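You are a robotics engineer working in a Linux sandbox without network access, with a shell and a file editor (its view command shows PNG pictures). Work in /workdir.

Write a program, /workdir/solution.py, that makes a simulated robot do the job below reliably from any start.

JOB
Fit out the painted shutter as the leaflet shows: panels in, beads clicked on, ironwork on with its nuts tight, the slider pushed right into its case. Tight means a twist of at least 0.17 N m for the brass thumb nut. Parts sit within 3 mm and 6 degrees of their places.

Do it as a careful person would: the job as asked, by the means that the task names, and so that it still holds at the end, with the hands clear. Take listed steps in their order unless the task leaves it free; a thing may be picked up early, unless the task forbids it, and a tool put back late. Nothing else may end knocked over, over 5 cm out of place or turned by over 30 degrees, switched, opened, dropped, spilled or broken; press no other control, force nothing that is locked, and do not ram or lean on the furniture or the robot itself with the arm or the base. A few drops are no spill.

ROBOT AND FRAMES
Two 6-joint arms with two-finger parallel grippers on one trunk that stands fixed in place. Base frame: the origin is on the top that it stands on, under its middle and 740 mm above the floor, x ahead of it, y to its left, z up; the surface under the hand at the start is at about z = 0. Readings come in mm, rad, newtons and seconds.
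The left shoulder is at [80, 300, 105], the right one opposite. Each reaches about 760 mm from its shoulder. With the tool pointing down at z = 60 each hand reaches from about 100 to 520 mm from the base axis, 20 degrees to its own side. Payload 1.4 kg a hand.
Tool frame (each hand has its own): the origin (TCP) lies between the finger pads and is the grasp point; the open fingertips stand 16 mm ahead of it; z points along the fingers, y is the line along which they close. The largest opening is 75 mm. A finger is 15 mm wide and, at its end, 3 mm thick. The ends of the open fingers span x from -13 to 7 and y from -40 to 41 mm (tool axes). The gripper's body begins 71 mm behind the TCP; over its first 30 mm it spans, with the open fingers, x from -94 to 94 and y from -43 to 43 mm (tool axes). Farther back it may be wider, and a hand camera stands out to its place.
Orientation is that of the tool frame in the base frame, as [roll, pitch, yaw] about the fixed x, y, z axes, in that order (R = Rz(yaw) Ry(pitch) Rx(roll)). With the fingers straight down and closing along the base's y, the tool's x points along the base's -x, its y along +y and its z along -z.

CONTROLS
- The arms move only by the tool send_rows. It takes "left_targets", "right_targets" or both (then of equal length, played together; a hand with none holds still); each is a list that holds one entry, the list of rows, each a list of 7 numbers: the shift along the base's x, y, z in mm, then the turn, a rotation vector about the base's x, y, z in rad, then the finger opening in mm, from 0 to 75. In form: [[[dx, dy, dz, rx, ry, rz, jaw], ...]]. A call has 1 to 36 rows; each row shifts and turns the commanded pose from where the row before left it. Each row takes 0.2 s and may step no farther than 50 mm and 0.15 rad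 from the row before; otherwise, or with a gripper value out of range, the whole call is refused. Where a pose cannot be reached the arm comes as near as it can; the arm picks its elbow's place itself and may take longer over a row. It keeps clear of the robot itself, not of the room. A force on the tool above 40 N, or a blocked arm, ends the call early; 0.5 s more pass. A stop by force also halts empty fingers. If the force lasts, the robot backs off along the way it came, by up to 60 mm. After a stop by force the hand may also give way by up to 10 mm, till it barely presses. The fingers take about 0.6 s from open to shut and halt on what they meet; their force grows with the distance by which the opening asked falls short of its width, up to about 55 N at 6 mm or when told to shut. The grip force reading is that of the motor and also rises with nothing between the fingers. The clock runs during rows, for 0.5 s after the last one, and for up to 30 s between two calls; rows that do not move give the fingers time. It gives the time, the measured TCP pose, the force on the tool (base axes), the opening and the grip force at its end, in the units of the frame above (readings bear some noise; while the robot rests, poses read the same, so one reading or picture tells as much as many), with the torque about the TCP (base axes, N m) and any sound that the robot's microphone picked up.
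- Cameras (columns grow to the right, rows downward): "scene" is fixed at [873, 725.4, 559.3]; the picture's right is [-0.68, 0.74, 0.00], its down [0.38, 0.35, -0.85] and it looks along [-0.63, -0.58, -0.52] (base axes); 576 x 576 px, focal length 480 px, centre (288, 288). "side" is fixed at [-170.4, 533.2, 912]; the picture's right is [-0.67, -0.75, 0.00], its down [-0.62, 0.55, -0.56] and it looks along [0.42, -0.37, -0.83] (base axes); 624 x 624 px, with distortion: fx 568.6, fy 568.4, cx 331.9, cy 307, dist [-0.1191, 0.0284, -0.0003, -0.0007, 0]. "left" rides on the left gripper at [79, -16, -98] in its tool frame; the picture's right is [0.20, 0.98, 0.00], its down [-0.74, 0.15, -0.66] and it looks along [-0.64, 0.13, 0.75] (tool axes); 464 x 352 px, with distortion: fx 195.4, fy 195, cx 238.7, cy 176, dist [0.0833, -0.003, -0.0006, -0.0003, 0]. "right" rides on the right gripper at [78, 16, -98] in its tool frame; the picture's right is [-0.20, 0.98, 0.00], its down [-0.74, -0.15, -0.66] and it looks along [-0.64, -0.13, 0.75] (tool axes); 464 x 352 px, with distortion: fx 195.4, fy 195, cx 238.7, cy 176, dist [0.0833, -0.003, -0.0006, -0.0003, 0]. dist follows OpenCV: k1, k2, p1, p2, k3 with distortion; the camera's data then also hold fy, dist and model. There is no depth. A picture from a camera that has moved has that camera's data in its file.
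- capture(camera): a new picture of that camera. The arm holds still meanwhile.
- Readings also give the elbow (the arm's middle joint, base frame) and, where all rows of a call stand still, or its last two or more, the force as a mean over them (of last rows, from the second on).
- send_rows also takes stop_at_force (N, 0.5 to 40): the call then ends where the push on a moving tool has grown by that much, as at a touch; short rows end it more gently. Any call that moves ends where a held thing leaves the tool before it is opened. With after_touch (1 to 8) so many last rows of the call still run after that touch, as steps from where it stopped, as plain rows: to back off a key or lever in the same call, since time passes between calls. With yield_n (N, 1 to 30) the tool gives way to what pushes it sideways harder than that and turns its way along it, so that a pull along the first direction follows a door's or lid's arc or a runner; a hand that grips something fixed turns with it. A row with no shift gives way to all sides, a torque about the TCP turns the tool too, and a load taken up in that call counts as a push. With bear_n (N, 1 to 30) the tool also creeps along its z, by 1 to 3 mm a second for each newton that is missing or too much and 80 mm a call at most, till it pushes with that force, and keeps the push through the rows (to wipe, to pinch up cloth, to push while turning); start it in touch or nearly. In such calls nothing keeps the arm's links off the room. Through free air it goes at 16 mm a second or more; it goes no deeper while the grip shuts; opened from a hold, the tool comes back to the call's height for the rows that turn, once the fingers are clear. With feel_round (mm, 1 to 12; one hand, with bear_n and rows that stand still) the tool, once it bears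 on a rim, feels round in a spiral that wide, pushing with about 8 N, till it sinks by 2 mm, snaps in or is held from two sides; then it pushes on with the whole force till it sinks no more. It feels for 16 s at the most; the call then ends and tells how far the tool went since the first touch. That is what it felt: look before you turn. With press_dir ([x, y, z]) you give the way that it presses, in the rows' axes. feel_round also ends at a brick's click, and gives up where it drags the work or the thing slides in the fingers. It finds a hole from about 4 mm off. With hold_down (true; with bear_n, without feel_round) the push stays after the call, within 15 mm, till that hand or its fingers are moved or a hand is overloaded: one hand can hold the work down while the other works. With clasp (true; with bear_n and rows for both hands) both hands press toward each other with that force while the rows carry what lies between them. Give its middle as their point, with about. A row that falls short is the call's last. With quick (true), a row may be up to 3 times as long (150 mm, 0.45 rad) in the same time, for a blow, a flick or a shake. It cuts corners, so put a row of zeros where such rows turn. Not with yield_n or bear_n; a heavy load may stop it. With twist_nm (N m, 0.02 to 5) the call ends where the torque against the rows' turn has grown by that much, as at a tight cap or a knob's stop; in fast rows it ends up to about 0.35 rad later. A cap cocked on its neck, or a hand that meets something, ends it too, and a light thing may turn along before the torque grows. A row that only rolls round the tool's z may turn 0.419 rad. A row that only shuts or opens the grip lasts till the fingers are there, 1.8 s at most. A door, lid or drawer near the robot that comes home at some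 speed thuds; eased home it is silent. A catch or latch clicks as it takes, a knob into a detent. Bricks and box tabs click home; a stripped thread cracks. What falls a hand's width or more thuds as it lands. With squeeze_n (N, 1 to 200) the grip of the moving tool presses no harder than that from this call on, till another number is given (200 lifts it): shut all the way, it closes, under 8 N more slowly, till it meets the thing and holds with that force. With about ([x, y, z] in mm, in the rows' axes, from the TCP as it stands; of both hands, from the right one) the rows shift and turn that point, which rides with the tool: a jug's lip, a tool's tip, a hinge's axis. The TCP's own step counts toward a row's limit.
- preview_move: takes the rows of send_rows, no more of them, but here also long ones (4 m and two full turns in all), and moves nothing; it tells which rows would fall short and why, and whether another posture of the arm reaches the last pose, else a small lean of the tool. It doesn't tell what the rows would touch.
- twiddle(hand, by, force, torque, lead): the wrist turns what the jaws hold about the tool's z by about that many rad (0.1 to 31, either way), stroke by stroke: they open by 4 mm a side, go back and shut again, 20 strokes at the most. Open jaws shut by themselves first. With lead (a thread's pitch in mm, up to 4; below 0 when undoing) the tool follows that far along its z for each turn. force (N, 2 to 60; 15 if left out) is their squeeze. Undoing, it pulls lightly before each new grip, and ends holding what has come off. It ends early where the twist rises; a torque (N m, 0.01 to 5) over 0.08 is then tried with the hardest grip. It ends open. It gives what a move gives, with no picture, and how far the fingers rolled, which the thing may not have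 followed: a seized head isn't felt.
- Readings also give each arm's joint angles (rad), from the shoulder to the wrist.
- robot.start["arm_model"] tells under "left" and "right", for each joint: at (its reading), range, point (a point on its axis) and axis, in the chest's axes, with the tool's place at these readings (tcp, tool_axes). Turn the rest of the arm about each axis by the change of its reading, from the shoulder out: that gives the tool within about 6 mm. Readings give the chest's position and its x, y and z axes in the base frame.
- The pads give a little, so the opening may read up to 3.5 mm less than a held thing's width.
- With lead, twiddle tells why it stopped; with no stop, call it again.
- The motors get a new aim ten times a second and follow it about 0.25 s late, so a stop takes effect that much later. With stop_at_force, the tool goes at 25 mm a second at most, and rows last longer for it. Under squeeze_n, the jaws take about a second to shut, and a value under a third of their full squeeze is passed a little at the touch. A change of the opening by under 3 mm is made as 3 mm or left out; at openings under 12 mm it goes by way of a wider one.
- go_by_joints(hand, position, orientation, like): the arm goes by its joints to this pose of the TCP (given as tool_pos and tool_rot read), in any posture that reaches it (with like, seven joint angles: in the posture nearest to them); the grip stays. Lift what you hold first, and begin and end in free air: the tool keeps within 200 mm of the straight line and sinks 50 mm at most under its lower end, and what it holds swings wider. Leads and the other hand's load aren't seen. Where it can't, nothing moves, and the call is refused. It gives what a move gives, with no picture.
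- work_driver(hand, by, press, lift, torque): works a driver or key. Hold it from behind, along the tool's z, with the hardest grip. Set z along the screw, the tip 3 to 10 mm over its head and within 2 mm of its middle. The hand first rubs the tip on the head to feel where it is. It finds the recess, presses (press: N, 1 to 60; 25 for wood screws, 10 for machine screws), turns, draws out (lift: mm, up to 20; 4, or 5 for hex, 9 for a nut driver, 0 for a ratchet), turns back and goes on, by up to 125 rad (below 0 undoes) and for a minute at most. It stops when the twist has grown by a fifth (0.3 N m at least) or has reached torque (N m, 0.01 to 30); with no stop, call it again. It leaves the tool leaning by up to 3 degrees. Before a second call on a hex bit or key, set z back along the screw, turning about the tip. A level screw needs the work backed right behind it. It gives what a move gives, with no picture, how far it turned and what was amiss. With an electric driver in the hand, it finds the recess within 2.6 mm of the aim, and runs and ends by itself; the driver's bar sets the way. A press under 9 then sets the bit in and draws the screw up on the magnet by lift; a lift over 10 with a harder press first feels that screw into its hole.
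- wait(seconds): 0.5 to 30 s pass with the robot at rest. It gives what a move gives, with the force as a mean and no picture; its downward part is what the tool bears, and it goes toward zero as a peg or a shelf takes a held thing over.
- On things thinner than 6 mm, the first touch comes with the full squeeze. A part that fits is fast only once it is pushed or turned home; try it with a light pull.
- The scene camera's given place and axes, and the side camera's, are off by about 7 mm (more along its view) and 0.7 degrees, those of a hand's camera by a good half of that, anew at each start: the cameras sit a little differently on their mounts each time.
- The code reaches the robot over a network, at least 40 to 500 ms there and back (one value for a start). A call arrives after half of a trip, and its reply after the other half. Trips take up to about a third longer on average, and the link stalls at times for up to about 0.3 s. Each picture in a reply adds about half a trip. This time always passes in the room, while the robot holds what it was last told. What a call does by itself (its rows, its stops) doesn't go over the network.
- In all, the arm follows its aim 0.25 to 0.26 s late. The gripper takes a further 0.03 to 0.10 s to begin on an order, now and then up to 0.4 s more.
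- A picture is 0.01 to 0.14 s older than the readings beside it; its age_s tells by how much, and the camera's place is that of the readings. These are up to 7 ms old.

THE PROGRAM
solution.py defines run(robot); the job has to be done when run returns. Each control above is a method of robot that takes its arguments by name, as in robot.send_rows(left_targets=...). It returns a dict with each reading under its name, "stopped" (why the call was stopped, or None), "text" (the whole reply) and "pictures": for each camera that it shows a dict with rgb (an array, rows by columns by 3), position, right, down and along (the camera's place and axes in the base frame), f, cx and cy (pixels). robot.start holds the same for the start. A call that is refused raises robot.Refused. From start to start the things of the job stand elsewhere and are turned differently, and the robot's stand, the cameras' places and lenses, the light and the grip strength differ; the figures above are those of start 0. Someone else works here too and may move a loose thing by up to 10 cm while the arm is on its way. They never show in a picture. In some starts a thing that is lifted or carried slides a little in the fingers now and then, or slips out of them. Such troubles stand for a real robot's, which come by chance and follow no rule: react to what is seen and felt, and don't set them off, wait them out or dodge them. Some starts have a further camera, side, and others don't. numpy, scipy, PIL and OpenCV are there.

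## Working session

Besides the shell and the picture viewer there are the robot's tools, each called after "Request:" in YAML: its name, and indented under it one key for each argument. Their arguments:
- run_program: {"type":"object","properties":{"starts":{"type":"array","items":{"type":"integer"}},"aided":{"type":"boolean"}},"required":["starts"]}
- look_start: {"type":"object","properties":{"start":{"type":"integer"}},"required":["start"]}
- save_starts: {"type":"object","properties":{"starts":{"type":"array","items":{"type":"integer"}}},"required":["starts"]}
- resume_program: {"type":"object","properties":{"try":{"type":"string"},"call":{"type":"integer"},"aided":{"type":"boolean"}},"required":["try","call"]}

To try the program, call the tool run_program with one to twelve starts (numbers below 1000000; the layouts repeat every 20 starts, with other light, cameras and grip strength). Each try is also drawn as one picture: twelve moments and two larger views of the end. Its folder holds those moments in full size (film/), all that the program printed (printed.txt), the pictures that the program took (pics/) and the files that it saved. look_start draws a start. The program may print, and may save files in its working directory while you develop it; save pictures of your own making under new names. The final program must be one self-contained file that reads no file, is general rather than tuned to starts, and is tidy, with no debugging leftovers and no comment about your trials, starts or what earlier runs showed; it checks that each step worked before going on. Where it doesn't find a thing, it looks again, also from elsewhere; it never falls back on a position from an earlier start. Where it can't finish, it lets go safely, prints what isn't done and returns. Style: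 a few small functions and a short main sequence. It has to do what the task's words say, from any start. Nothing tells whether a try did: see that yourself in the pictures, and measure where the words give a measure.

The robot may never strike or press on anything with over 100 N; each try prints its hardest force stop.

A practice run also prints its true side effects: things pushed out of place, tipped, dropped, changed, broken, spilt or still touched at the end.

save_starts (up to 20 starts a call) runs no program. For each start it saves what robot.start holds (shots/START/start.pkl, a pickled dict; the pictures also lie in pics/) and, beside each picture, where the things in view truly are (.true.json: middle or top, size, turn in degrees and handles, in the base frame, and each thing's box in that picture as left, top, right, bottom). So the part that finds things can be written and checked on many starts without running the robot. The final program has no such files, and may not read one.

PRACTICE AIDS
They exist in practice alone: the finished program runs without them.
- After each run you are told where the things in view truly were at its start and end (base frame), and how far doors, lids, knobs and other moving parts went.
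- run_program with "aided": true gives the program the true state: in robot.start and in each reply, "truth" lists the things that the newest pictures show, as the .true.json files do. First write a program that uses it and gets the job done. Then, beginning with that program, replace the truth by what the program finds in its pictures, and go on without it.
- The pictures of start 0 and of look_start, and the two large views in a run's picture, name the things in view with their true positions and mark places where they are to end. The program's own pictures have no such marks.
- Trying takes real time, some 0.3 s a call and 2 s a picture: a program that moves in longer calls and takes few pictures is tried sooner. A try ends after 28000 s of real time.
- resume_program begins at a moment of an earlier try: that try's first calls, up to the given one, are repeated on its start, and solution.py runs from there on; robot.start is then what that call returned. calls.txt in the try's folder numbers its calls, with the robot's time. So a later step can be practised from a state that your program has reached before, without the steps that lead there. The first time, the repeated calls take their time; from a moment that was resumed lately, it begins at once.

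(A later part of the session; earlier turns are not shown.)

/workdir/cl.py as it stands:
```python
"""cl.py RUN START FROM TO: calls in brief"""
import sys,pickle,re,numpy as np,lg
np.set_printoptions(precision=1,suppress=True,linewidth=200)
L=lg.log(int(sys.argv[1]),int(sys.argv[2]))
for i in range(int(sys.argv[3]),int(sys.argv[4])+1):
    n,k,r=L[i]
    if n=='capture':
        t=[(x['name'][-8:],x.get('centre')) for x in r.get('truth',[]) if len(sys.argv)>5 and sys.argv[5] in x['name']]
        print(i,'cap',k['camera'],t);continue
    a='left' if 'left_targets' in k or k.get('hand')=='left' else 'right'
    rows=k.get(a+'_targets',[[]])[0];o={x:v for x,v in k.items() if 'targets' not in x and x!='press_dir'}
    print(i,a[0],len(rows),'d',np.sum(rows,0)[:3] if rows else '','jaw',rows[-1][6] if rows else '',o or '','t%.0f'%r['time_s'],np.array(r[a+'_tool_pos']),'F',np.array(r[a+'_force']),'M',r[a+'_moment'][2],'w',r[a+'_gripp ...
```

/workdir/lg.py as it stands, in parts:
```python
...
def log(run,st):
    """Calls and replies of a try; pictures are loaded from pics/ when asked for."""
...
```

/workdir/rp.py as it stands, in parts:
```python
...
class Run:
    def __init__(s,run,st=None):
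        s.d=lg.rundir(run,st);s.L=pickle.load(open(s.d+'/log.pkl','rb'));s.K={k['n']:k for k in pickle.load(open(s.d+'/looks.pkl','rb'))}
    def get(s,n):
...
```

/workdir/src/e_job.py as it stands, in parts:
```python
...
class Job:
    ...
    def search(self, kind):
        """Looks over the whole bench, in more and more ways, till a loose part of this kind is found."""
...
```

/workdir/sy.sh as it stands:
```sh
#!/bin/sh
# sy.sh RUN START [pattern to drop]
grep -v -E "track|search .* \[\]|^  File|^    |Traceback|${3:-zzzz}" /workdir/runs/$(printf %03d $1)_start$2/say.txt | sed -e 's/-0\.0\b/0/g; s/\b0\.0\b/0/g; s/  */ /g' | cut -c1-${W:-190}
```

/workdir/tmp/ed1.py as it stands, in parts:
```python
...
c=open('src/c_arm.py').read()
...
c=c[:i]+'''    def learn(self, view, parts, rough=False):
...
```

```bash
cd /workdir && python cl.py 8 0 522 570 nut | cut -c1-200 | sed -e "s/{'squeeze_n': 22, 'twist_nm': 0.1, 'quick': True}/STROKE/; s/{'quick': True}/BACK/"
```

```text
522 l 1 d [ 0.3 -0.4 -3.3] jaw 0.0 {'stop_at_force': 12} t806 [412.6 186.9  76.4] F [-1.  -0.5 -0.3] M -0.02 w 22.6 g 54.5  
523 l 1 d [-0.2  0.  -9.2] jaw 0.0 {'stop_at_force': 14} t808 [411.8 186.   72.8] F [0.5 0.3 3.5] M -0.02 w 22.6 g 55.0 stopped in row 1 (left hand): the force on the too 
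524 l 6 d [0. 0. 0.] jaw 0.0 {'bear_n': 10} t810 [412.1 186.5  72.1] F [0.2 0.6 9.5] M 0.02 w 22.6 g 55.4  
525 l 6 d [0. 0. 0.] jaw 0.0 {'bear_n': 1} t812 [412.  186.   72.6] F [-0.2  0.8  3.3] M -0.02 w 22.6 g 54.9  
526 l 13 d [ 5.5 -3.6 -3.4] jaw 0.0 STROKE t815 [418.2 183.5  71.2] F [-2.8 -0.6  7. ] M 0.05 w 22.6 g 21.3  
527 l 14 d [-5.5  3.3 -3.5] jaw 36.0 BACK t819 [412.4 185.9  63.6] F [ 1.3 -0.7 -0.4] M -0.01 w 35.6 g 0.0  
528 l 13 d [ 5.1 -3.5  5.6] jaw 0.0 STROKE t823 [417.4 181.7  66.5] F [ 0.9  0.9 -1.7] M 0.05 w 23.2 g 17.9  
529 l 14 d [-4.7  5.1  1.2] jaw 36.0 BACK t827 [413.4 187.7  70.7] F [ 1.9 -0.4  0.1] M -0.01 w 36.0 g 0.0  
530 l 13 d [ 4.1 -5.3 -1.5] jaw 0.0 STROKE t831 [416.7 181.9  70.9] F [-0.6 -1.8  8.1] M 0.02 w 22.9 g 20.4  
531 l 14 d [-4.   4.9 -3.2] jaw 36.0 BACK t834 [413.3 187.3  66. ] F [ 0.5 -0.1  0.6] M -0.04 w 36.0 g 0.0  
532 l 13 d [ 4.2 -4.9  3.2] jaw 0.0 STROKE t839 [417.2 182.3  67.7] F [-0.5  0.5  1.3] M 0.04 w 22.6 g 20.6  
533 l 14 d [-4.5  4.5 -0. ] jaw 36.0 BACK t842 [412.4 187.5  69.3] F [1.8 0.5 0.6] M 0.02 w 35.6 g 0.1  
534 l 13 d [ 5.1 -5.1 -0.1] jaw 0.0 STROKE t847 [416.9 181.8  70.3] F [ 0.1 -0.4  5.5] M 0.02 w 22.9 g 21.1  
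535 l 14 d [-4.2  5.  -2.6] jaw 36.0 BACK t850 [413.4 187.4  66.2] F [ 0.9 -0.8  0.3] M -0.04 w 36.0 g 0.1  
536 l 13 d [ 4.1 -5.   3. ] jaw 0.0 STROKE t855 [417.4 181.2  68.9] F [ 1.1 -1.4  1.7] M 0.02 w 22.6 g 20.1  
537 l 14 d [-4.7  5.6 -1.2] jaw 36.0 BACK t858 [412.  188.2  68. ] F [ 0.9 -0.5 -0.3] M -0.02 w 35.6 g 0.0  
538 l 13 d [ 5.5 -5.8  1.2] jaw 0.0 STROKE t863 [416.7 181.5  69.2] F [ 0.4 -1.1  3.4] M 0.06 w 22.9 g 21.3  
539 l 14 d [-4.   5.3 -1.5] jaw 36.0 BACK t866 [414.3 187.4  67.8] F [2.1 0.1 0.2] M -0.01 w 35.6 g 0.1  
540 l 13 d [ 3.2 -5.   1.4] jaw 0.0 STROKE t870 [417.  181.8  68.6] F [-1.1  0.2  1.3] M 0.03 w 23.2 g 21.3  
541 l 14 d [-4.3  5.  -0.9] jaw 36.0 BACK t874 [413.5 186.6  68.3] F [0.7 0.3 0.6] M -0.01 w 36.0 g 0.0  
542 l 13 d [ 4.  -4.2  0.9] jaw 0.0 STROKE t878 [417.3 182.7  69.6] F [-1.5  0.3  1.3] M 0.03 w 22.6 g 20.3  
543 l 14 d [-4.6  4.1 -1.9] jaw 36.0 BACK t882 [412.9 186.9  67.2] F [ 2.  -0.3  0.1] M -0.02 w 35.6 g 0.1  
544 l 13 d [ 4.6 -4.5  2. ] jaw 0.0 STROKE t886 [417.7 182.3  69.1] F [ 0.3 -0.4  2.5] M 0.04 w 22.9 g 20.7  
545 l 14 d [-5.   4.5 -1.4] jaw 36.0 BACK t890 [413.  187.3  67.3] F [ 1.4  0.6 -0.2] M -0.02 w 35.6 g 0.1  
546 l 13 d [ 4.5 -4.9  1.9] jaw 0.0 STROKE t894 [417.2 181.4  70.2] F [ 0.2 -1.9  2.5] M 0.03 w 22.9 g 20.6  
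547 l 14 d [-4.5  5.4 -2.5] jaw 36.0 BACK t898 [411.8 186.7  66.8] F [ 1.3 -0.3  0. ] M -0.03 w 35.6 g 0.1  
548 l 13 d [ 5.7 -4.3  2.4] jaw 0.0 STROKE t903 [428.8 172.3  66.9] F [-0.1  0.2 -0.1] M -0.01 w 0.0 g 42.0 stopped in row 10 (left hand): the held thing lef
549 l 10 d [-16.1  14.5   0.8] jaw 36.0 BACK t906 [410.2 190.6  67.1] F [ 0.  -0.1 -0.6] M -0.01 w 36.0 g 0.1  
550 l 13 d [ 7.3 -8.2  2.1] jaw 0.0 STROKE t909 [431.1 188.   67.4] F [ 0.4  1.1 -0.2] M 0.03 w 0.0 g 36.9 stopped in row 7 (left hand): the held thing left 
551 l 7 d [-18.4  -1.2   0.3] jaw 36.0 BACK t911 [412.  187.3  66.8] F [ 2.4  0.2 -0.8] M -0.02 w 36.0 g 0.0  
552 l 13 d [ 5.5 -4.9  2.4] jaw 0.0 STROKE t915 [429.1 172.8  66.7] F [-0.2 -0.2  0.5] M -0.02 w 0.0 g 42.4 stopped in row 10 (left hand): the held thing lef
553 l 1 d [0. 0. 0.] jaw 36.0 {'squeeze_n': 200} t916 [428.1 173.9  66.9] F [-0.4  1.3 -0.7] M -0.01 w 36.0 g 0.0  
554 l 1 d [0. 0. 0.] jaw 36.0  t917 [428.1 173.9  66.9] F [-1.1  1.   0. ] M 0.01 w 36.0 g 0.0  
555 l 2 d [-0.5  1.3 20. ] jaw 36.0  t918 [427.5 175.4  87.2] F [ 0.1  0.7 -1.1] M 0.0 w 36.0 g 0.2  
556 l 2 d [ 0.1  0.2 30.1] jaw 36.0  t920 [427.2 176.4 119.7] F [-2.4 -0.8  0.2] M 0.09 w 36.0 g 0.0  
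557 l 1 d [0. 0. 0.] jaw 75.0  t921 [426.7 177.3 118.2] F [ 0.8 -0.1 -0.3] M -0.04 w 75.0 g 0.0  
558 l 2 d [ 0.1  0.1 25.2] jaw 75.0  t922 [427.6 176.6 144.1] F [-0.4  0.  -0.5] M -0.01 w 75.0 g 0.0  
559 l 18 d [-31.  -37.8 -36.8] jaw 75.0  t926 [395.6 139.6 105. ] F [ 2.  -0.3 -0.1] M 0.0 w 75.0 g 0.1  
560 cap left [('humb nut', [415.0, 190.0, 51.0])]
561 l 13 d [-11.1  48.5   2.1] jaw 75.0  t930 [384.8 188.3 106.9] F [ 0.7 -0.4  0.3] M 0.0 w 75.0 g 0.1  
562 cap left [('humb nut', [415.0, 190.0, 51.0])]
563 l 14 d [41.7 28.7  0.4] jaw 75.0  t934 [426.8 215.6 108.5] F [-1.   0.4 -0.8] M 0.03 w 75.0 g 0.1  
564 cap left [('humb nut', [415.0, 190.0, 51.0])]
565 l 26 d [-13.7 -27.2  12. ] jaw 75.0  t971 [413.2 187.7 120.9] F [-1.5  0.  -0.6] M -0.05 w 75.0 g 0.0  
566 cap left [('humb nut', [415.0, 190.0, 51.0])]
567 l 2 d [ -0.2   1.8 -33.6] jaw 36.0  t972 [412.1 189.8  88.1] F [ 0.1  0.8 -0.2] M -0.02 w 36.0 g 0.0  
568 cap left [('humb nut', [415.0, 190.0, 51.0])]
569 l 2 d [ 0.7 -0.4 -5.7] jaw 36.0  t974 [413.3 189.4  82.3] F [-0.4 -1.2  0.3] M 0.0 w 36.0 g 0.1  
570 l 2 d [ -0.2  -0.2 -17. ] jaw 36.0  t975 [413.6 189.9  64.7] F [-0.4  0.4  0.4] M 0.0 w 36.0 g 0.2  
```

```bash
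cd /workdir; grep -l twiddle exp/* runs/*/solution.py | head -20; grep -h -n twiddle exp/* | cut -c1-260
```

```text
exp/e6.py
runs/006_start4/solution.py
runs/007_start0/solution.py
runs/007_start1/solution.py
runs/007_start10/solution.py
runs/007_start11/solution.py
runs/007_start15/solution.py
runs/007_start17/solution.py
runs/007_start19/solution.py
runs/007_start2/solution.py
runs/007_start3/solution.py
runs/007_start5/solution.py
runs/007_start7/solution.py
runs/007_start8/solution.py
1:def twiddled(job,arm,place):
4:        r=arm.call("twiddle",hand=arm.name,by=31,force=20,torque=.25,lead=1)
5:        say("  twiddled",mm(inv(place)@arm.tool()@nut.pose),brief(arm))
37:    if st==7:Job.tighten=twiddled
```

```bash
cd /workdir && python - <<'E'
import lg,glob
for run in (3,4,5,6,7):
  for d in sorted(glob.glob(f'runs/{run:03d}_*')):
    st=int(d.split('start')[1])
    try:L=lg.log(run,st)
    except Exception as e:continue
    t=0
    for i,(n,k,r) in enumerate(L):
        if n=='twiddle':
            a=k['hand'];print(run,st,i,k,'%.0fs'%(r['time_s']-t),r[a+'_tool_pos'],r[a+'_gripper_width'],[l for l in r['text'].split('\n') if not l.startswith(('left','right','chest','time'))])
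        t=r.get('time_s',t)
E
```

```text
6 4 192 {'hand': 'left', 'by': 31, 'force': 20, 'torque': 0.25, 'lead': 1} 62s [414.8, 86.2, 71.9] 35.7 ['fingers rolled: 18.675', 'strokes: 7']
6 4 193 {'hand': 'left', 'by': 31, 'force': 20, 'torque': 0.25, 'lead': 1} 62s [414.8, 86.3, 72.1] 35.7 ['fingers rolled: 15.708', 'strokes: 6']
6 4 194 {'hand': 'left', 'by': 31, 'force': 20, 'torque': 0.25, 'lead': 1} 44s [415.8, 85.9, 69.2] 55.5 ['fingers rolled: 4.835', 'strokes: 4', 'stopped: the twist at the wrist rose to the torque asked for']
7 7 96 {'hand': 'right', 'by': 31, 'force': 20, 'torque': 0.25, 'lead': 1} 65s [239.4, -35.3, 60.3] 35.7 ['fingers rolled: 19.199', 'strokes: 7']
7 7 97 {'hand': 'right', 'by': 31, 'force': 20, 'torque': 0.25, 'lead': 1} 66s [240.2, -35.0, 57.1] 74.9 ['fingers rolled: 12.741', 'strokes: 5']
7 7 98 {'hand': 'right', 'by': 31, 'force': 20, 'torque': 0.25, 'lead': 1} 75s [243.2, -32.2, 58.6] 74.9 ['fingers rolled: 9.425', 'strokes: 4']
7 7 99 {'hand': 'right', 'by': 31, 'force': 20, 'torque': 0.25, 'lead': 1} 78s [236.4, -34.9, 71.9] 74.9 ['stopped: the force on the tool changed by as much as was asked; the commanded pose is now the measured one', 'fingers rolled: 8.692', 'strokes: 4']
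```

```bash
cd /workdir && cat > t16.py <<'E'
import lg,sys,numpy as np
from scipy.spatial.transform import Rotation as Ro
np.set_printoptions(precision=1,suppress=True,linewidth=200)
for st in map(int,sys.argv[2:]):
    L=lg.log(int(sys.argv[1]),st);k0=None;cnt=0;nuts=0;tw=[];prev=None
    for i,(n,k,r) in enumerate(L):
        if n!='send_rows':continue
        a='left' if 'left_targets' in k else 'right';R=Ro.from_euler('xyz',r[a+'_tool_rot']);M=-R.as_matrix()[:,2]@r[a+'_moment']
        if k.get('squeeze_n')==22:
            if k0 is None:k0=i;cnt=0;tot=0;p0=np.array(prev[a+'_tool_pos']);print('START',st,'nut at',i,a,p0,'rows',len(k[a+'_targets'][0]))
            cnt+=1;tot+=prev[a+'_joint angles'][6]-r[a+'_joint angles'][6]
            if r['stopped'] or abs(M)>.09:print('   stroke',cnt,'rolled %.1f'%-tot,np.array(r[a+'_tool_pos'])-p0,'M %.2f'%M,'w',r[a+'_gripper_width'],'F',np.array(r[a+'_force']),(r['stopped'] or '')[10:70].replace('hand','').replace('left','l').replace('right','r'),r.get('heard',''))
        if k.get('squeeze_n')==45:tw.append('%.2f/%.0f/%.0f'%(M,r[a+'_gripper_width'],np.linalg.norm((np.array(r[a+'_tool_pos'])-p0)[:2])))
        elif tw:print('     twist',' '.join(tw));tw=[]
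        if k.get('squeeze_n')==200 and k0:
            k0=None;nuts+=1
            if nuts>=int(__import__('os').environ.get('N',1)):break
        prev=r
E
python t16.py 8 0 1 2 3 5 11 16 17 18 19 | cut -c1-220
```

```text
START 0 nut at 526 left [412.  186.   72.6] rows 13
   stroke 12 rolled -43.9 [ 16.8 -13.7  -5.7] M -0.01 w 0.0 F [-0.1  0.2 -0.1]  row 10 (l ): the held thing l the tool; the comma 
   stroke 13 rolled -45.5 [19.1  2.  -5.2] M 0.03 w 0.0 F [ 0.4  1.1 -0.2]  row 7 (l ): the held thing l the tool; the comman 
   stroke 14 rolled -48.0 [ 17.1 -13.2  -5.9] M -0.02 w 0.0 F [-0.2 -0.2  0.5]  row 10 (l ): the held thing l the tool; the comma 
START 1 nut at 637 left [415.8 143.2  68. ] rows 12
   stroke 1 rolled -2.6 [3.8 2.6 4.2] M -0.02 w 22.6 F [-1.2  1.5 -1.9]  row 11 (l ): the torque grew by the amount asked; th 
     twist -0.05/22/5 -0.00/22/4 0.03/22/4 0.02/22/4 -0.01/22/4 0.01/22/4 0.05/22/4 0.07/22/4 0.00/22/4 0.01/22/4 -0.00/22/4 0.02/22/4
   stroke 6 rolled -17.8 [-0.9  1.6 -3.1] M -0.03 w 22.6 F [0.  0.3 1.5]  row 3 (l ): the torque grew by the amount asked; the 
     twist -0.03/22/2 0.01/22/2 0.03/22/2 -0.02/22/2 0.02/22/2 0.04/22/3 0.04/22/3 0.02/22/3 0.02/22/2 0.01/22/2 0.00/22/3 0.03/22/2
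   stroke 11 rolled -36.7 [ 3.2  1.3 -1.5] M 0.14 w 23.2 F [ 1.  -0.5  1.8]  
   stroke 12 rolled -40.5 [ 4.2  1.6 -1.5] M 0.13 w 23.2 F [ 1.3  0.7 -0.4]  
   stroke 13 rolled -44.3 [ 2.9  1.6 -1.1] M 0.12 w 23.2 F [ 1.9 -1.   0.4]  
   stroke 14 rolled -46.8 [ 12.7 -13.5  -1.8] M -0.01 w 0.0 F [-0.2  0.3  0.2]  row 10 (l ): the held thing l the tool; the comma 
   stroke 15 rolled -48.5 [16.6 -2.2  0.4] M -0.02 w 5.3 F [0.6 1.3 0.6]  row 8 (l ): the held thing l the tool; the comman 
   stroke 16 rolled -48.5 [-0.8  2.4 -4.1] M -0.11 w 22.6 F [ 1.  -0.7  2.4]  row 3 (l ): the torque grew by the amount asked; the 
     twist -0.02/22/3 0.14/22/4 0.23/22/3 0.28/22/4
START 2 nut at 1316 left [416.2 189.5  71.1] rows 12
   stroke 16 rolled -59.8 [-2.3 -0.8 -2.5] M 0.09 w 23.0 F [0.8 0.1 2.6]  
   stroke 17 rolled -63.5 [-2.4 -1.1 -1.9] M 0.11 w 23.0 F [ 0.9 -0.1  2.4]  
   stroke 18 rolled -67.3 [-2.1 -0.1 -2.2] M 0.09 w 23.2 F [0.7 0.6 1. ]  
   stroke 19 rolled -71.0 [-1.4  0.6 -2.5] M 0.12 w 23.2 F [ 2.3 -0.2  1.5]  
   stroke 20 rolled -74.8 [-1.1  0.4 -2.8] M 0.12 w 23.2 F [0.  0.3 2.1]  
START 3 nut at 1083 left [415.2 238.8  71.3] rows 12
   stroke 10 rolled -37.4 [ 0.5  2.7 -6.8] M 0.14 w 22.7 F [-0.2 -1.   3.9]  
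   stroke 11 rolled -39.7 [16.1 -7.2 -6.8] M 0.01 w 0.0 F [ 0.7  0.  -0.4]  row 9 (l ): the held thing l the tool; the comman 
   stroke 14 rolled -50.3 [  2.9 -14.2  -7.3] M 0.02 w 0.0 F [ 0.3 -0.5 -0.4]  row 12 (l ): the held thing l the tool; the comma 
   stroke 15 rolled -52.6 [ 13.2 -10.   -6.3] M 0.03 w 0.0 F [-0.2  0.4 -0.1]  row 10 (l ): the held thing l the tool; the comma 
   stroke 16 rolled -54.3 [15.6  2.7 -4.5] M -0.00 w 0.0 F [ 2.4  1.  -1.4]  row 7 (l ): the held thing l the tool; the comman 
START 5 nut at 533 right [ 417.1 -114.4   72.1] rows 13
   stroke 13 rolled 47.9 [17.1  1.7 -5.8] M -0.01 w 0.0 F [-0.7 -0.1 -0.4]  row 10 (r ): the held thing l the tool; the comm 
   stroke 14 rolled 49.6 [10.1 12.9 -3.7] M 0.00 w 0.0 F [-0.4  2.5 -0.4]  row 7 (r ): the held thing l the tool; the comma 
   stroke 16 rolled 56.2 [16.4 -2.9 -5.1] M 0.01 w 0.0 F [0.4 0.2 0.5]  row 11 (r ): the held thing l the tool; the comm 
   stroke 17 rolled 58.0 [ 9.9 12.8 -3.1] M 0.02 w 3.1 F [-0.4  0.3  0.2]  row 8 (r ): the held thing l the tool; the comma 
   stroke 18 rolled 61.4 [  9.9 -11.4  -6.6] M -0.03 w 0.0 F [ 0.4  0.2 -0.2]  row 13 (r ): the held thing l the tool; the comm 
START 11 nut at 509 left [371.  298.2  69.1] rows 13
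   stroke 10 rolled -37.2 [-10.6  -3.2  -1.1] M 0.11 w 23.2 F [ 1.  -0.5  0.5]  
   stroke 11 rolled -40.9 [-10.6  -2.8  -2.1] M 0.10 w 23.2 F [ 0.5 -0.5  2.3]  
   stroke 13 rolled -48.3 [-10.6  -3.1  -2.6] M 0.10 w 23.2 F [ 0.1  0.1 -0.1]  
   stroke 15 rolled -55.6 [-11.1  -3.5  -2.4] M 0.13 w 23.2 F [-0.7 -0.2  0.4]  
   stroke 16 rolled -59.3 [-10.2  -2.8  -2.3] M 0.15 w 23.2 F [1.  0.  1.5]  
   stroke 17 rolled -63.1 [-10.8  -2.3  -2.1] M 0.14 w 23.2 F [-1.6 -0.4 -0.2]  
   stroke 18 rolled -66.7 [-10.8  -2.9  -2.3] M 0.13 w 23.2 F [-0.3 -0.7  1. ]  
START 16 nut at 857 left [414.5 133.3  79.6] rows 12
   stroke 2 rolled -6.0 [ -2.   -0.6 -11.6] M 0.00 w 0.0 F [-0.1 -0.4 -0.2]  row 10 (l ): the held thing l the tool; the comma 
START 17 nut at 953 right [ 416.8 -115.9   68.7] rows 13
   stroke 10 rolled 38.0 [-1.1  1.6 -3.5] M 0.20 w 23.1 F [0.6 0.6 1.8]  
   stroke 11 rolled 41.8 [-0.9  1.5 -2.9] M 0.17 w 23.1 F [1.7 1.1 1.2]  
   stroke 12 rolled 41.8 [ 0.9 -0.2 -2.8] M -0.19 w 23.1 F [0.7 1.7 2.3]  row 4 (r ): the torque grew by the amount asked; th 
     twist -0.00/23/1 0.16/23/1 0.05/22/1 0.16/22/0 0.23/22/0 0.17/22/0 0.19/22/1 0.29/22/1
START 18 nut at 850 left [414.6 242.2  75.7] rows 13
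   stroke 11 rolled -41.2 [  2.9 -10.4   0.1] M 0.11 w 23.3 F [ 1.3 -1.4  2.1]  
   stroke 12 rolled -44.1 [  7.4 -26.8  -3.9] M -0.03 w 0.0 F [-0.1  0.   0. ]  row 11 (l ): the held thing l the tool; the comma 
   stroke 13 rolled -47.9 [ 2.6 -9.5  0.7] M 0.11 w 23.3 F [ 0.5 -1.   1.3]  
   stroke 14 rolled -51.6 [ 3.2 -9.4 -0.2] M 0.12 w 23.3 F [ 0.1 -0.7  1.8]  
   stroke 15 rolled -55.3 [ 2.7 -9.7  0.7] M 0.12 w 23.0 F [1.6 0.  2.2]  
   stroke 16 rolled -59.1 [ 3.1 -9.7  0.3] M 0.13 w 23.3 F [ 1.5 -0.7  3.7]  
   stroke 17 rolled -62.2 [  3.5 -27.7  -2.8] M -0.02 w 0.0 F [0.5 0.4 0.1]  row 12 (l ): the held thing l the tool; the comma 
   stroke 18 rolled -62.2 [-0.1 -1.  -2.8] M 0.01 w 22.6 F [ 0.9  1.1 -0.5]  row 2 (l ): the torque grew by the amount asked; the 
     twist 0.08/22/1 0.15/22/1 0.26/22/0 0.31/22/1
START 19 nut at 1807 left [418.3 190.3  71.6] rows 12
   stroke 10 rolled -37.3 [-4.4 -3.7 -0.9] M 0.14 w 23.1 F [ 1.1 -0.1  0.8]  
   stroke 11 rolled -37.2 [-0.2 -0.1 -1.9] M -0.02 w 22.8 F [-0.8  0.  -0.4]  row 2 (l ): the torque grew by the amount asked; the 
     twist 0.10/22/0 0.06/22/0 0.08/22/0 0.12/22/0 0.20/22/0 0.19/22/0 0.26/22/0 0.26/22/0 0.30/22/0
```

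```bash
cd /workdir && cat tmp/r1 tmp/r2; ps aux | grep replay | grep -v grep | cut -c60-140; W=200 ./sy.sh 8 18 "hover|at grip|result|in\?|pressed" | awk '/^long/{f=1} f' | head -24
```

```text
CRASH
FAILED long bead 0 it lies otherwise than it seemed
CRASH
FAILED short bead 3 the grip failed
CRASH
long bead 94 left tilt 35 cost 2.2 (70.3 -305.5 9.0 0 0 89.8) -> (50.0 85.0 36.7 0 0 90.0)
 confirm 97 0.00 (-5.6 -0.4 0 0 0 -0.1) 0.00
 TROUBLE 97 it lies otherwise than it seemed F[-1.7 1.4 0. ] w74.9 
 locate 105 long bead 3 0.85 (72.0 -305.3 8.3 -1.7 -2.1 90.1)
long bead 105 left tilt 35 cost 1.9 (72.0 -305.3 8.3 -1.7 -2.1 90.1) -> (50.0 85.0 36.7 0 0 90.0)
 confirm 110 0.00 (-3.1 0.8 0.4 0.2 2.5 -1.3) 0.00
 TROUBLE 110 it lies otherwise than it seemed F[-0.6 0.2 -0.2] w74.9 
 locate 119 long bead 3 0.83 (72.0 -305.3 8.2 -1.7 -2.0 90.1)
long bead 119 left tilt 35 cost 1.9 (72.0 -305.3 8.2 -1.7 -2.0 90.1) -> (50.0 85.0 36.7 0 0 90.0)
 confirm 122 0.00 (-1.8 2.8 0.5 0 2.7 0.3) 0.00
 TROUBLE 122 it lies otherwise than it seemed F[-1.5 1.7 -0.6] w74.9 
 locate 130 long bead 3 0.84 (71.9 -305.3 8.2 -1.3 -1.6 90.1)
long bead 130 left tilt 35 cost 2.0 (71.9 -305.3 8.2 -1.3 -1.6 90.1) -> (50.0 85.0 36.7 0 0 90.0)
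 confirm 134 0.00 (0.3 2.4 0.1 0 0 -1.0) 0.00
 TROUBLE 134 it lies otherwise than it seemed F[-0.7 2.3 -0.5] w74.9 
 locate 144 long bead 3 0.83 (71.7 -305.3 8.4 -1.3 -1.5 90.0)
long bead 144 left tilt 35 cost 2.0 (71.7 -305.3 8.4 -1.3 -1.5 90.0) -> (50.0 85.0 36.7 0 0 90.0)
 confirm 147 0.00 (-4.7 0.4 0 0 0 1.2) 0.00
 TROUBLE 147 it lies otherwise than it seemed F[-1.5 1.8 -1.3] w74.9 
 locate 155 long bead 3 0.84 (71.9 -305.3 8.3 -1.8 -2.1 90.1)
long bead 155 left tilt 35 cost 1.9 (71.9 -305.3 8.3 -1.8 -2.1 90.1) -> (50.0 85.0 36.7 0 0 90.0)
 confirm 158 0.00 (-2.3 -0.5 0.3 0.2 2.1 0.8) 0.00
 TROUBLE 158 it lies otherwise than it seemed F[-2.2 2.6 -0.8] w74.9 
 locate 167 long bead 3 0.84 (71.7 -305.4 8.2 -1.0 -1.1 89.9)
```

```bash
cd /workdir && sed -i "s|s.L=pickle.load(open(s.d+'/log.pkl','rb'))|s.L=lg.log(run,st)|" rp.py && python rp.py 8 18 97,110,105 && python cl.py 8 18 94 98 long | cut -c1-250
```

```text
94 cap left [('ad strip', [302.0, -190.0, 16.0]), ('ad strip', [350.0, -190.0, 16.0]), ('ad strip', [398.0, -190.0, 16.0]), ('ad strip', [446.0, -190.0, 16.0])]
95 l 9 d [  67.  -207.8   -7.2] jaw 75.0  t182 [ 387.9 -195.6  103.8] F [-2.4  1.8 -1.3] M 0.02 w 74.9 g 0.1  
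96 l 2 d [-2.3 -5.1 -1.3] jaw 75.0  t183 [ 385.5 -201.2  103.9] F [-1.7  1.4  0. ] M -0.04 w 74.9 g 0.1  
97 cap left [('ad strip', [302.0, -190.0, 16.0]), ('ad strip', [350.0, -190.0, 16.0]), ('ad strip', [398.0, -190.0, 16.0]), ('ad strip', [446.0, -190.0, 16.0])]
98 l 2 d [-0.2  0.7 25.9] jaw 75.0  t185 [ 385.5 -201.5  126.5] F [-0.9  0.5 -1.3] M 0.01 w 74.9 g 0.0  
```

View /workdir/v/a.png

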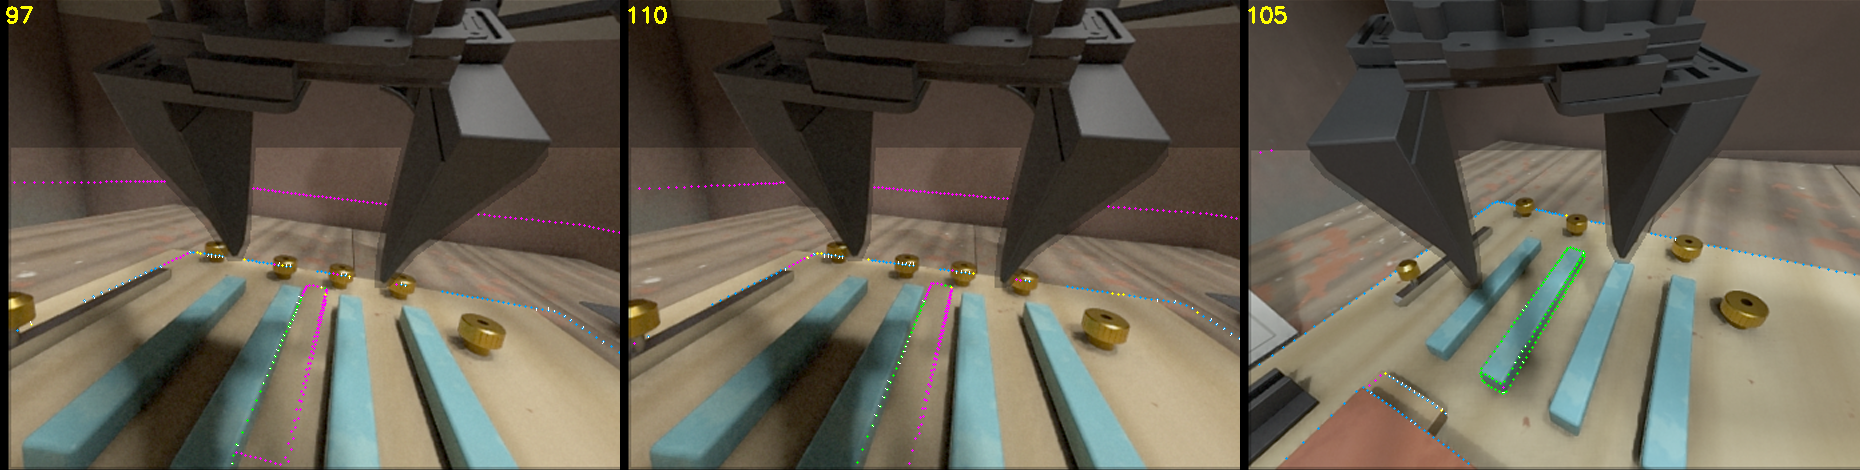

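```bash
cd /workdir && W=200 ./sy.sh 8 3 "hover|result|in\?|pressed" | awk '/^short/{f=1} f' | sed -n 10,42p; cat tmp/r1 tmp/r2 | wc -l
```

```text
 confirm 286 0.84 (2.2 -2.1 0 0 0 -0.6) 0.00
 confirm 288 0.79 (1.2 0.4 0 0 0 0.2) 0.00
 at grip (0 0 0.8 0.1 0.1 0.1) width 17.0 (0.1 -0.2 0.7 0.1 0.1 0)
 search 314 short bead 0
 search 317 short bead 0
 search 319 short bead 0
 search 321 short bead 0
 search 323 short bead 0
 search 325 short bead 0
 search 327 short bead 0
 search 330 short bead 0
 search 332 short bead 0
 search 334 short bead 0
 search 336 short bead 0
 search 338 short bead 0
 search 340 short bead 0
 search 342 short bead 0
 search 345 short bead 0
 search 347 short bead 0
 search 350 short bead 1
 locate 356 short bead 3 0.81 0.06 0.02 0.03 (-170.7 182.7 3.9 -6.0 -9.2 61.5)
short bead 356 left tilt 10 cost 24.0 (-170.7 182.7 3.9 -6.0 -9.2 61.5) -> (0 145.0 36.7 0 0 0)
 confirm 360 0.70 (0.4 0.6 0.5 2.2 -2.0 -0.2) 0.00
 confirm 362 0.67 (0.6 0 -0.1 0.1 -0.5 0.4) 0.00
 at grip (-10.7 -12.5 -55.2 0.7 2.6 9.5) width 0 (-10.9 -12.5 -54.9 0.8 2.3 9.3)
 TROUBLE 370 the grip failed F[0.9 0.5 0.6] w30.0 
 locate 377 short bead 3 0.80 0.02 0.06 0.03 (-170.6 182.7 3.8 -6.2 -9.1 61.5)
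short bead 377 left tilt 11 cost 24.0 (-170.6 182.7 3.8 -6.2 -9.1 61.5) -> (0 145.0 36.7 0 0 0)
 confirm 381 0.75 (0.4 0.8 0.4 2.7 -2.8 -0.1) 0.00
 confirm 383 0.82 (0.3 -0.1 0.4 0.7 0.4 -0.5) 0.00
 at grip (-14.1 -9.7 -53.7 1.7 1.5 6.0) width 0 (-13.7 -9.4 -53.3 1.7 1.6 6.0)
 TROUBLE 391 the grip failed F[ 0.3 -0.7 -0.6] w30.0 
 locate 398 short bead 3 0.81 0.02 0.06 0.02 (-171.8 183.2 3.0 -1.6 -3.7 61.9)
7
```

```bash
cd /workdir && python cl.py 8 3 362 369 | cut -c1-260; python - <<'E'
import lg
L=lg.log(8,3)
for i in (364,366): print([l for l in L[i][2]['text'].split('\n') if not l.startswith(('right','chest','time'))])
E
python rp.py 8 3 356,360,362
```

```text
362 cap left []
363 l 3 d [-13.5  -4.2 -57. ] jaw 30.0  t580 [161.3 294.8  82.9] F [-0.3  1.2 -0.1] M 0.0 w 30.0 g 0.1  
364 l 3 d [ -9.8  -1.3 -40.9] jaw 30.0  t581 [161.3 294.8  82.9] F [0.  0.3 0. ] M 0.01 w 30.0 g 0.1  
365 l 3 d [ -9.8  -1.3 -40.9] jaw 30.0  t582 [161.3 294.8  82.9] F [-0.3 -1.7  0.7] M -0.02 w 30.0 g 0.1  
366 l 3 d [ -6.9  -0.3 -57.7] jaw 30.0  t583 [161.3 294.8  82.9] F [0.6 0.5 0.7] M -0.01 w 30.0 g 0.1  
367 l 3 d [ -6.9  -0.3 -57.7] jaw 30.0  t584 [161.3 294.8  82.9] F [0.7 0.6 0.2] M 0.03 w 30.0 g 0.0  
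368 l 3 d [ -6.9  -0.3 -57.7] jaw 30.0  t585 [161.3 294.8  82.9] F [0.4 0.  0.2] M -0.01 w 30.0 g 0.2  
369 l 1 d [0. 0. 0.] jaw 0.0  t586 [161.4 295.   82.5] F [0.  0.5 0.5] M -0.03 w 0.0 g 42.2  
['left_tool_pos: [161.3, 294.8, 82.9]', 'left_tool_rot: [-3.047, 0.052, -2.234]', 'left_force: [0.0, 0.3, 0.0]', 'left_moment: [-0.05, 0.03, 0.01]', 'left_gripper_width: 30.0', 'left_grip_force: 0.1', 'left_joint angles: [-0.284, -0.672, 0.0, 2.433, 1.281, 1.524, 0.623]', 'left_elbow: [-78.1, 260.0, 312.0]', "left hand out of reach, approached as far as the arm can: row 1 (row 1: the arm would meet the robot's body; short by 21.0 mm and 0.087 rad)", "left joints allow a turn about the tool's z of: [0.698, 0.0]"]
['left_tool_pos: [161.3, 294.8, 82.9]', 'left_tool_rot: [-3.047, 0.052, -2.234]', 'left_force: [0.6, 0.5, 0.7]', 'left_moment: [0.03, 0.02, -0.01]', 'left_gripper_width: 30.0', 'left_grip_force: 0.1', 'left_joint angles: [-0.284, -0.672, 0.0, 2.433, 1.281, 1.524, 0.623]', 'left_elbow: [-78.1, 260.0, 312.0]', "left hand out of reach, approached as far as the arm can: row 1 (row 1: the arm would meet the robot's body; short by 30.0 mm and 0.087 rad)", "left joints allow a turn about the tool's z of: [0.698, 0.0]"]
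```

View /workdir/v/a.png

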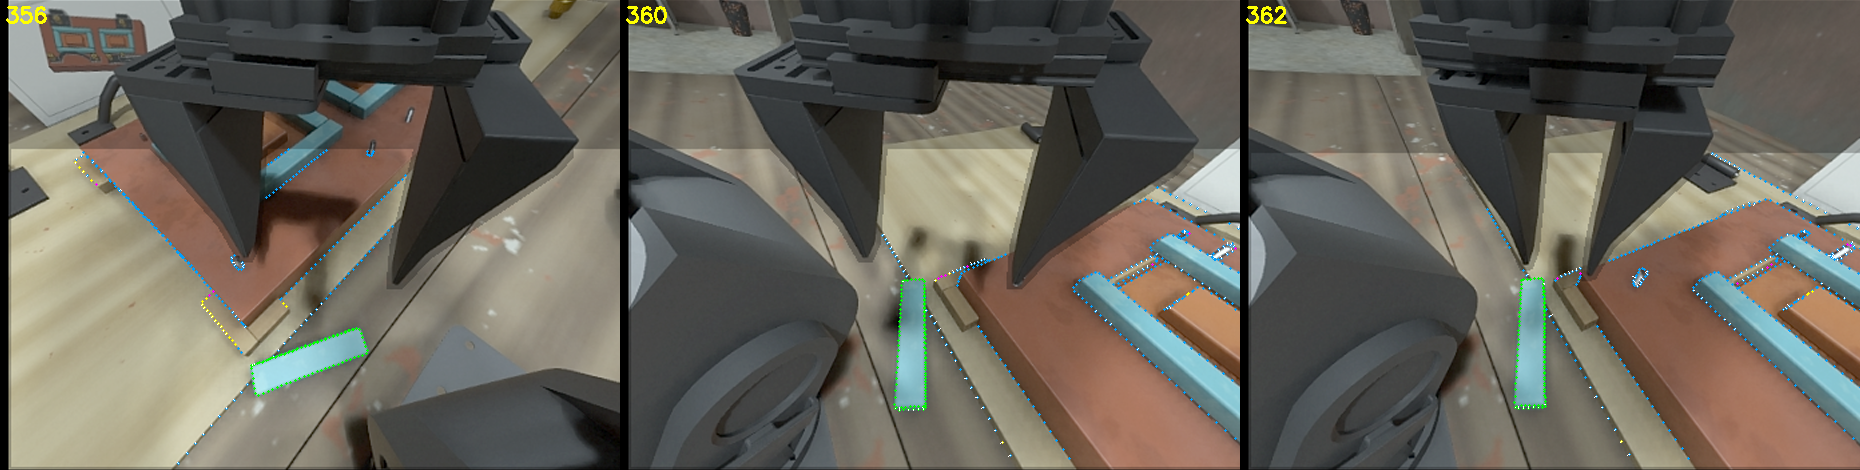

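```bash
cd /workdir && sleep 240; ls -la runs/008_*/say.txt | awk '{print $5,$9}'; W=170 ./sy.sh 8 19 "hover|result|pressed|confirm" | awk '/^short/{f=1} f' | sed -n 1,44p
```

```text
25271 runs/008_start0/say.txt
24297 runs/008_start1/say.txt
185 runs/008_start16/say.txt
28159 runs/008_start17/say.txt
22604 runs/008_start18/say.txt
22267 runs/008_start19/say.txt
24416 runs/008_start2/say.txt
21483 runs/008_start3/say.txt
15194 runs/008_start5/say.txt
short bead 217 left tilt 15 cost 4.0 (-174.8 154.2 9.0 62.4 72.9 76.9) -> (-93.4 120.0 41.1 23.5 23.5 87.8)
 at grip (6.5 3.1 -27.4 2.0 -1.3 1.0) width 0 (6.7 3.3 -26.8 1.8 -1.2 0.8)
 TROUBLE 229 the grip failed F[ 0.8 -1. 0.6] w25.8 
 locate 236 short bead 3 0.81 (-174.8 154.3 9.1 62.2 72.8 77.1)
short bead 236 left tilt 15 cost 4.0 (-174.8 154.3 9.1 62.2 72.8 77.1) -> (-93.4 120.0 41.1 23.5 23.5 87.8)
 at grip (4.4 1.5 -25.6 0.1 -1.2 0.8) width 0 (4.8 2.2 -24.6 0.3 -1.0 0.4)
 TROUBLE 248 the grip failed F[-0.8 -0.1 0. ] w25.8 
 locate 255 short bead 3 0.84 (-174.8 154.2 9.1 62.4 73.0 76.9)
short bead 255 left tilt 15 cost 4.0 (-174.8 154.2 9.1 62.4 73.0 76.9) -> (-93.4 120.0 41.1 23.5 23.5 87.8)
 at grip (4.2 2.7 -25.7 0.7 -1.9 0.6) width 0 (4.4 2.5 -25.2 0.7 -1.6 0.7)
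 TROUBLE 267 the grip failed F[-0.2 -0.2 1. ] w25.8 
 locate 274 short bead 3 0.81 (-174.8 154.2 8.9 62.3 72.9 76.9)
short bead 274 left tilt 15 cost 4.0 (-174.8 154.2 8.9 62.3 72.9 76.9) -> (-93.4 120.0 41.1 23.5 23.5 87.8)
 at grip (6.1 2.4 -25.8 1.9 -1.0 0.8) width 0 (6.7 1.8 -25.2 2.0 -0.8 0.8)
 TROUBLE 286 the grip failed F[ 0.3 -0.4 -0.9] w25.8 
 locate 293 short bead 3 0.81 (-174.8 154.1 8.9 62.3 72.9 77.0)
short bead 293 left tilt 15 cost 4.0 (-174.8 154.1 8.9 62.3 72.9 77.0) -> (-93.4 120.0 41.1 23.5 23.5 87.8)
 at grip (3.1 3.4 -26.7 2.0 -1.9 0.9) width 0 (3.3 3.0 -26.2 1.7 -1.9 0.9)
 TROUBLE 305 the grip failed F[ 0.1 0.8 -0.2] w25.8 
 locate 312 short bead 3 0.82 (-174.6 154.3 8.8 61.8 72.4 77.4)
short bead 312 left tilt 15 cost 4.0 (-174.6 154.3 8.8 61.8 72.4 77.4) -> (-93.4 120.0 41.1 23.5 23.5 87.8)
 at grip (4.6 3.5 -27.3 1.8 -1.3 1.0) width 0 (4.3 3.2 -26.9 1.5 -1.2 1.0)
 TROUBLE 324 the grip failed F[ 0.2 -0.2 0. ] w25.8 
 locate 331 short bead 3 0.83 (-174.8 154.2 9.2 62.4 72.9 77.1)
short bead 331 left tilt 15 cost 4.0 (-174.8 154.2 9.2 62.4 72.9 77.1) -> (-93.4 120.0 41.1 23.5 23.5 87.8)
 at grip (5.9 3.2 -27.8 1.9 -1.4 1.0) width 0 (5.3 3.2 -27.1 1.8 -1.5 1.1)
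 TROUBLE 343 the grip failed F[-1. 0.1 -0.1] w25.8 
 locate 350 short bead 3 0.80 (-174.8 154.2 8.9 62.3 73.0 76.8)
short bead 350 left tilt 15 cost 4.0 (-174.8 154.2 8.9 62.3 73.0 76.8) -> (-93.4 120.0 41.1 23.5 23.5 87.8)
 at grip (3.5 2.5 -24.0 -0.2 -0.8 0.5) width 0 (3.2 2.4 -24.1 -0.6 -0.7 0.7)
 TROUBLE 362 the grip failed F[ 0.1 0. -0.2] w25.8 
 locate 369 short bead 3 0.81 (-174.8 154.2 8.9 62.2 72.8 77.0)
short bead 369 left tilt 15 cost 4.0 (-174.8 154.2 8.9 62.2 72.8 77.0) -> (-93.4 120.0 41.1 23.5 23.5 87.8)
 at grip (3.9 3.0 -25.2 2.3 0.1 0.7) width 0 (4.1 3.4 -24.6 2.0 0.3 0.8)
 TROUBLE 381 the grip failed F[-0.9 1.2 0. ] w25.8 
 locate 388 short bead 3 0.83 (-174.8 154.2 9.1 62.1 72.9 76.8)
short bead 388 left tilt 15 cost 4.0 (-174.8 154.2 9.1 62.1 72.9 76.8) -> (-93.4 120.0 41.1 23.5 23.5 87.8)
 at grip (3.6 2.6 -27.3 2.6 -1.4 1.0) width 0 (3.5 2.9 -27.2 2.6 -1.2 0.9)
 TROUBLE 400 the grip failed F[-1.2 -0.5 -0.4] w25.8 
 locate 407 short bead 3 0.82 (-174.7 154.2 9.0 61.9 72.4 77.4)
short bead 407 left tilt 15 cost 4.0 (-174.7 154.2 9.0 61.9 72.4 77.4) -> (-93.4 120.0 41.1 23.5 23.5 87.8)
 at grip (3.9 2.6 -27.5 1.2 -1.8 0.8) width 0 (3.5 2.2 -26.9 1.4 -1.4 0.6)
 TROUBLE 419 the grip failed F[-0.3 -1.3 -0.9] w25.8 
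 locate 426 short bead 3 0.80 (-174.8 154.2 8.8 62.4 72.9 77.1)
```

```bash
cd /workdir && first(){ W=170 ./sy.sh 8 $1 "hover|result|pressed|at grip" | awk -v k="^$2" '$0~k{f=1} f' | sed -n 1,$3p; }; echo == 17; first 17 hinge 12; echo == 2;  first 2 handle 14; echo; python - <<'E'
import lg,collections,re
# all messages about reach
for st in (0,1,2,3,5,10,11,15,16,17,18,19):
    L=lg.log(8,st);c=collections.Counter();ex={}
    for i,(n,k,r) in enumerate(L):
        if k.get('squeeze_n')==22:break
        m=re.search(r'out of reach.*?\(row \d+: ([^;]*);',r['text'])
        if m:c[m.group(1)]+=1;ex.setdefault(m.group(1),[]).append(i)
        if r['stopped'] and 'as was asked' not in r['stopped']:c[re.sub(r'.*hand\): |;.*','',r['stopped'])]+=1;ex.setdefault(re.sub(r'.*hand\): |;.*','',r['stopped']),[]).append(i)
    print(st,[(k,v,ex[k][:3]) for k,v in c.items()])
E
```

```text
== 17
hinge 360 right tilt 30 cost 1.0 (154.9 320.9 8.9 0 0 68.4) -> (103.1 -125.0 36.7 0 0 -90.0)
 confirm 364 0.45 (-0.5 -0.6 -0.2 0.1 -0.2 0.1) 0.50
 TROUBLE 364 it lies otherwise than it seemed F[-1.7 -1.6 -0.5] w74.8 
 locate 372 hinge 3 0.55 0.56 (156.1 320.6 7.3 0.2 -1.0 68.2)
hinge 372 right tilt 31 cost 1.0 (156.1 320.6 7.3 0.2 -1.0 68.2) -> (103.1 -125.0 36.7 0 0 -90.0)
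 confirm 375 0.42 (0.8 0.3 0.1 0.1 -0.1 0.2) 0.00
 confirm 377 0.14 (-0.2 0 0.6 -0.1 0 -0.2) 0.00
 TROUBLE 377 it lies otherwise than it seemed F[-0.7 -0.6 -0.1] w26.5 
 locate 385 hinge 3 0.62 0.60 (156.4 320.3 7.3 0.6 -1.1 67.8)
hinge 385 right tilt 31 cost 1.0 (156.4 320.3 7.3 0.6 -1.1 67.8) -> (103.1 -125.0 36.7 0 0 -90.0)
 confirm 388 0.52 (0.8 0.2 0.1 0 0 0.5) 0.00
 confirm 390 0.13 (0.2 0.8 0.5 -0.1 0.1 -0.1) 0.00
== 2
handle 940 left tilt 10 cost 0.1 (174.2 105.7 8.9 -0.1 -0.3 99.2) -> (-93.0 95.0 36.7 0 0 90.0)
 confirm 942 0.60 (0.1 -0.1 0 0 0 0.1) 0.00
 confirm 944 0.66 (0.1 0.1 0.1 0 0 -0.1) 0.00
 SLID (-1.8 -0.2 1.7 1.0 1.6 -1.3) 0.46 0.61
 in? 965 (2.4 1.0 6.7 -0.3 -0.4 0.2) F[-1.7 0.7 6.6] w10.0 
 in? 966 (2.2 1.5 6.9 -0.6 -0.8 -0.2) F[-0.1 -1.1 4.6] w10.0 went since the first touch: [-0.6, -0.2, -0.2]
 in? 968 (2.5 1.3 6.6 -0.9 -0.8 0.1) F[ 1.1 -0.1 8.8] w10.0 
 in? 986 (2.9 1.4 6.5 0.1 -0.4 0) F[-0.9 1.4 7.5] w10.0 
 in? 987 (1.7 2.1 6.3 -0.5 -1.2 0.1) F[-0.1 0.6 8.9] w10.0 went since the first touch: [-0.5, -0.7, -0.2]
 in? 989 (2.1 1.4 6.2 -0.8 -0.7 0.2) F[-0.4 0.5 8.3] w10.0 
RuntimeError: end of the record

calls 1000 cpu 189 wall 0 sim 0

0 [("the arm would meet the robot's body", 3, [494, 495, 496])]
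1 [('the held thing left the tool', 3, [73, 583, 602]), ("the arm would meet the robot's body", 7, [306, 307, 309])]
2 [("the arm would meet the robot's body", 140, [330, 331, 332])]
3 [("the arm would meet the robot's body", 210, [357, 358, 359]), ("the arm was blocked (arm near the robot's body)", 3, [435, 725, 805])]
5 [('it sank and bears again, or is held from two sides', 3, [255, 312, 485])]
10 [("the arm would meet the robot's body", 6, [305, 306, 307]), ('it sank and bears again, or is held from two sides', 1, [343]), ('the held thing left the tool', 6, [547, 722, 737]), ('the force on the tool passed its limit at 45 N (the readings are from after the stop)', 1, [605])]
11 []
15 [('the held thing left the tool', 4, [311, 385, 507])]
16 [("the arm would meet the robot's body", 127, [218, 219, 220]), ('it sank and bears again, or is held from two sides', 1, [643])]
17 []
18 [('joint 4 at its end (1 is at the shoulder)', 3, [601, 646, 647])]
19 [("the arm would meet the robot's body", 498, [220, 222, 223])]
```

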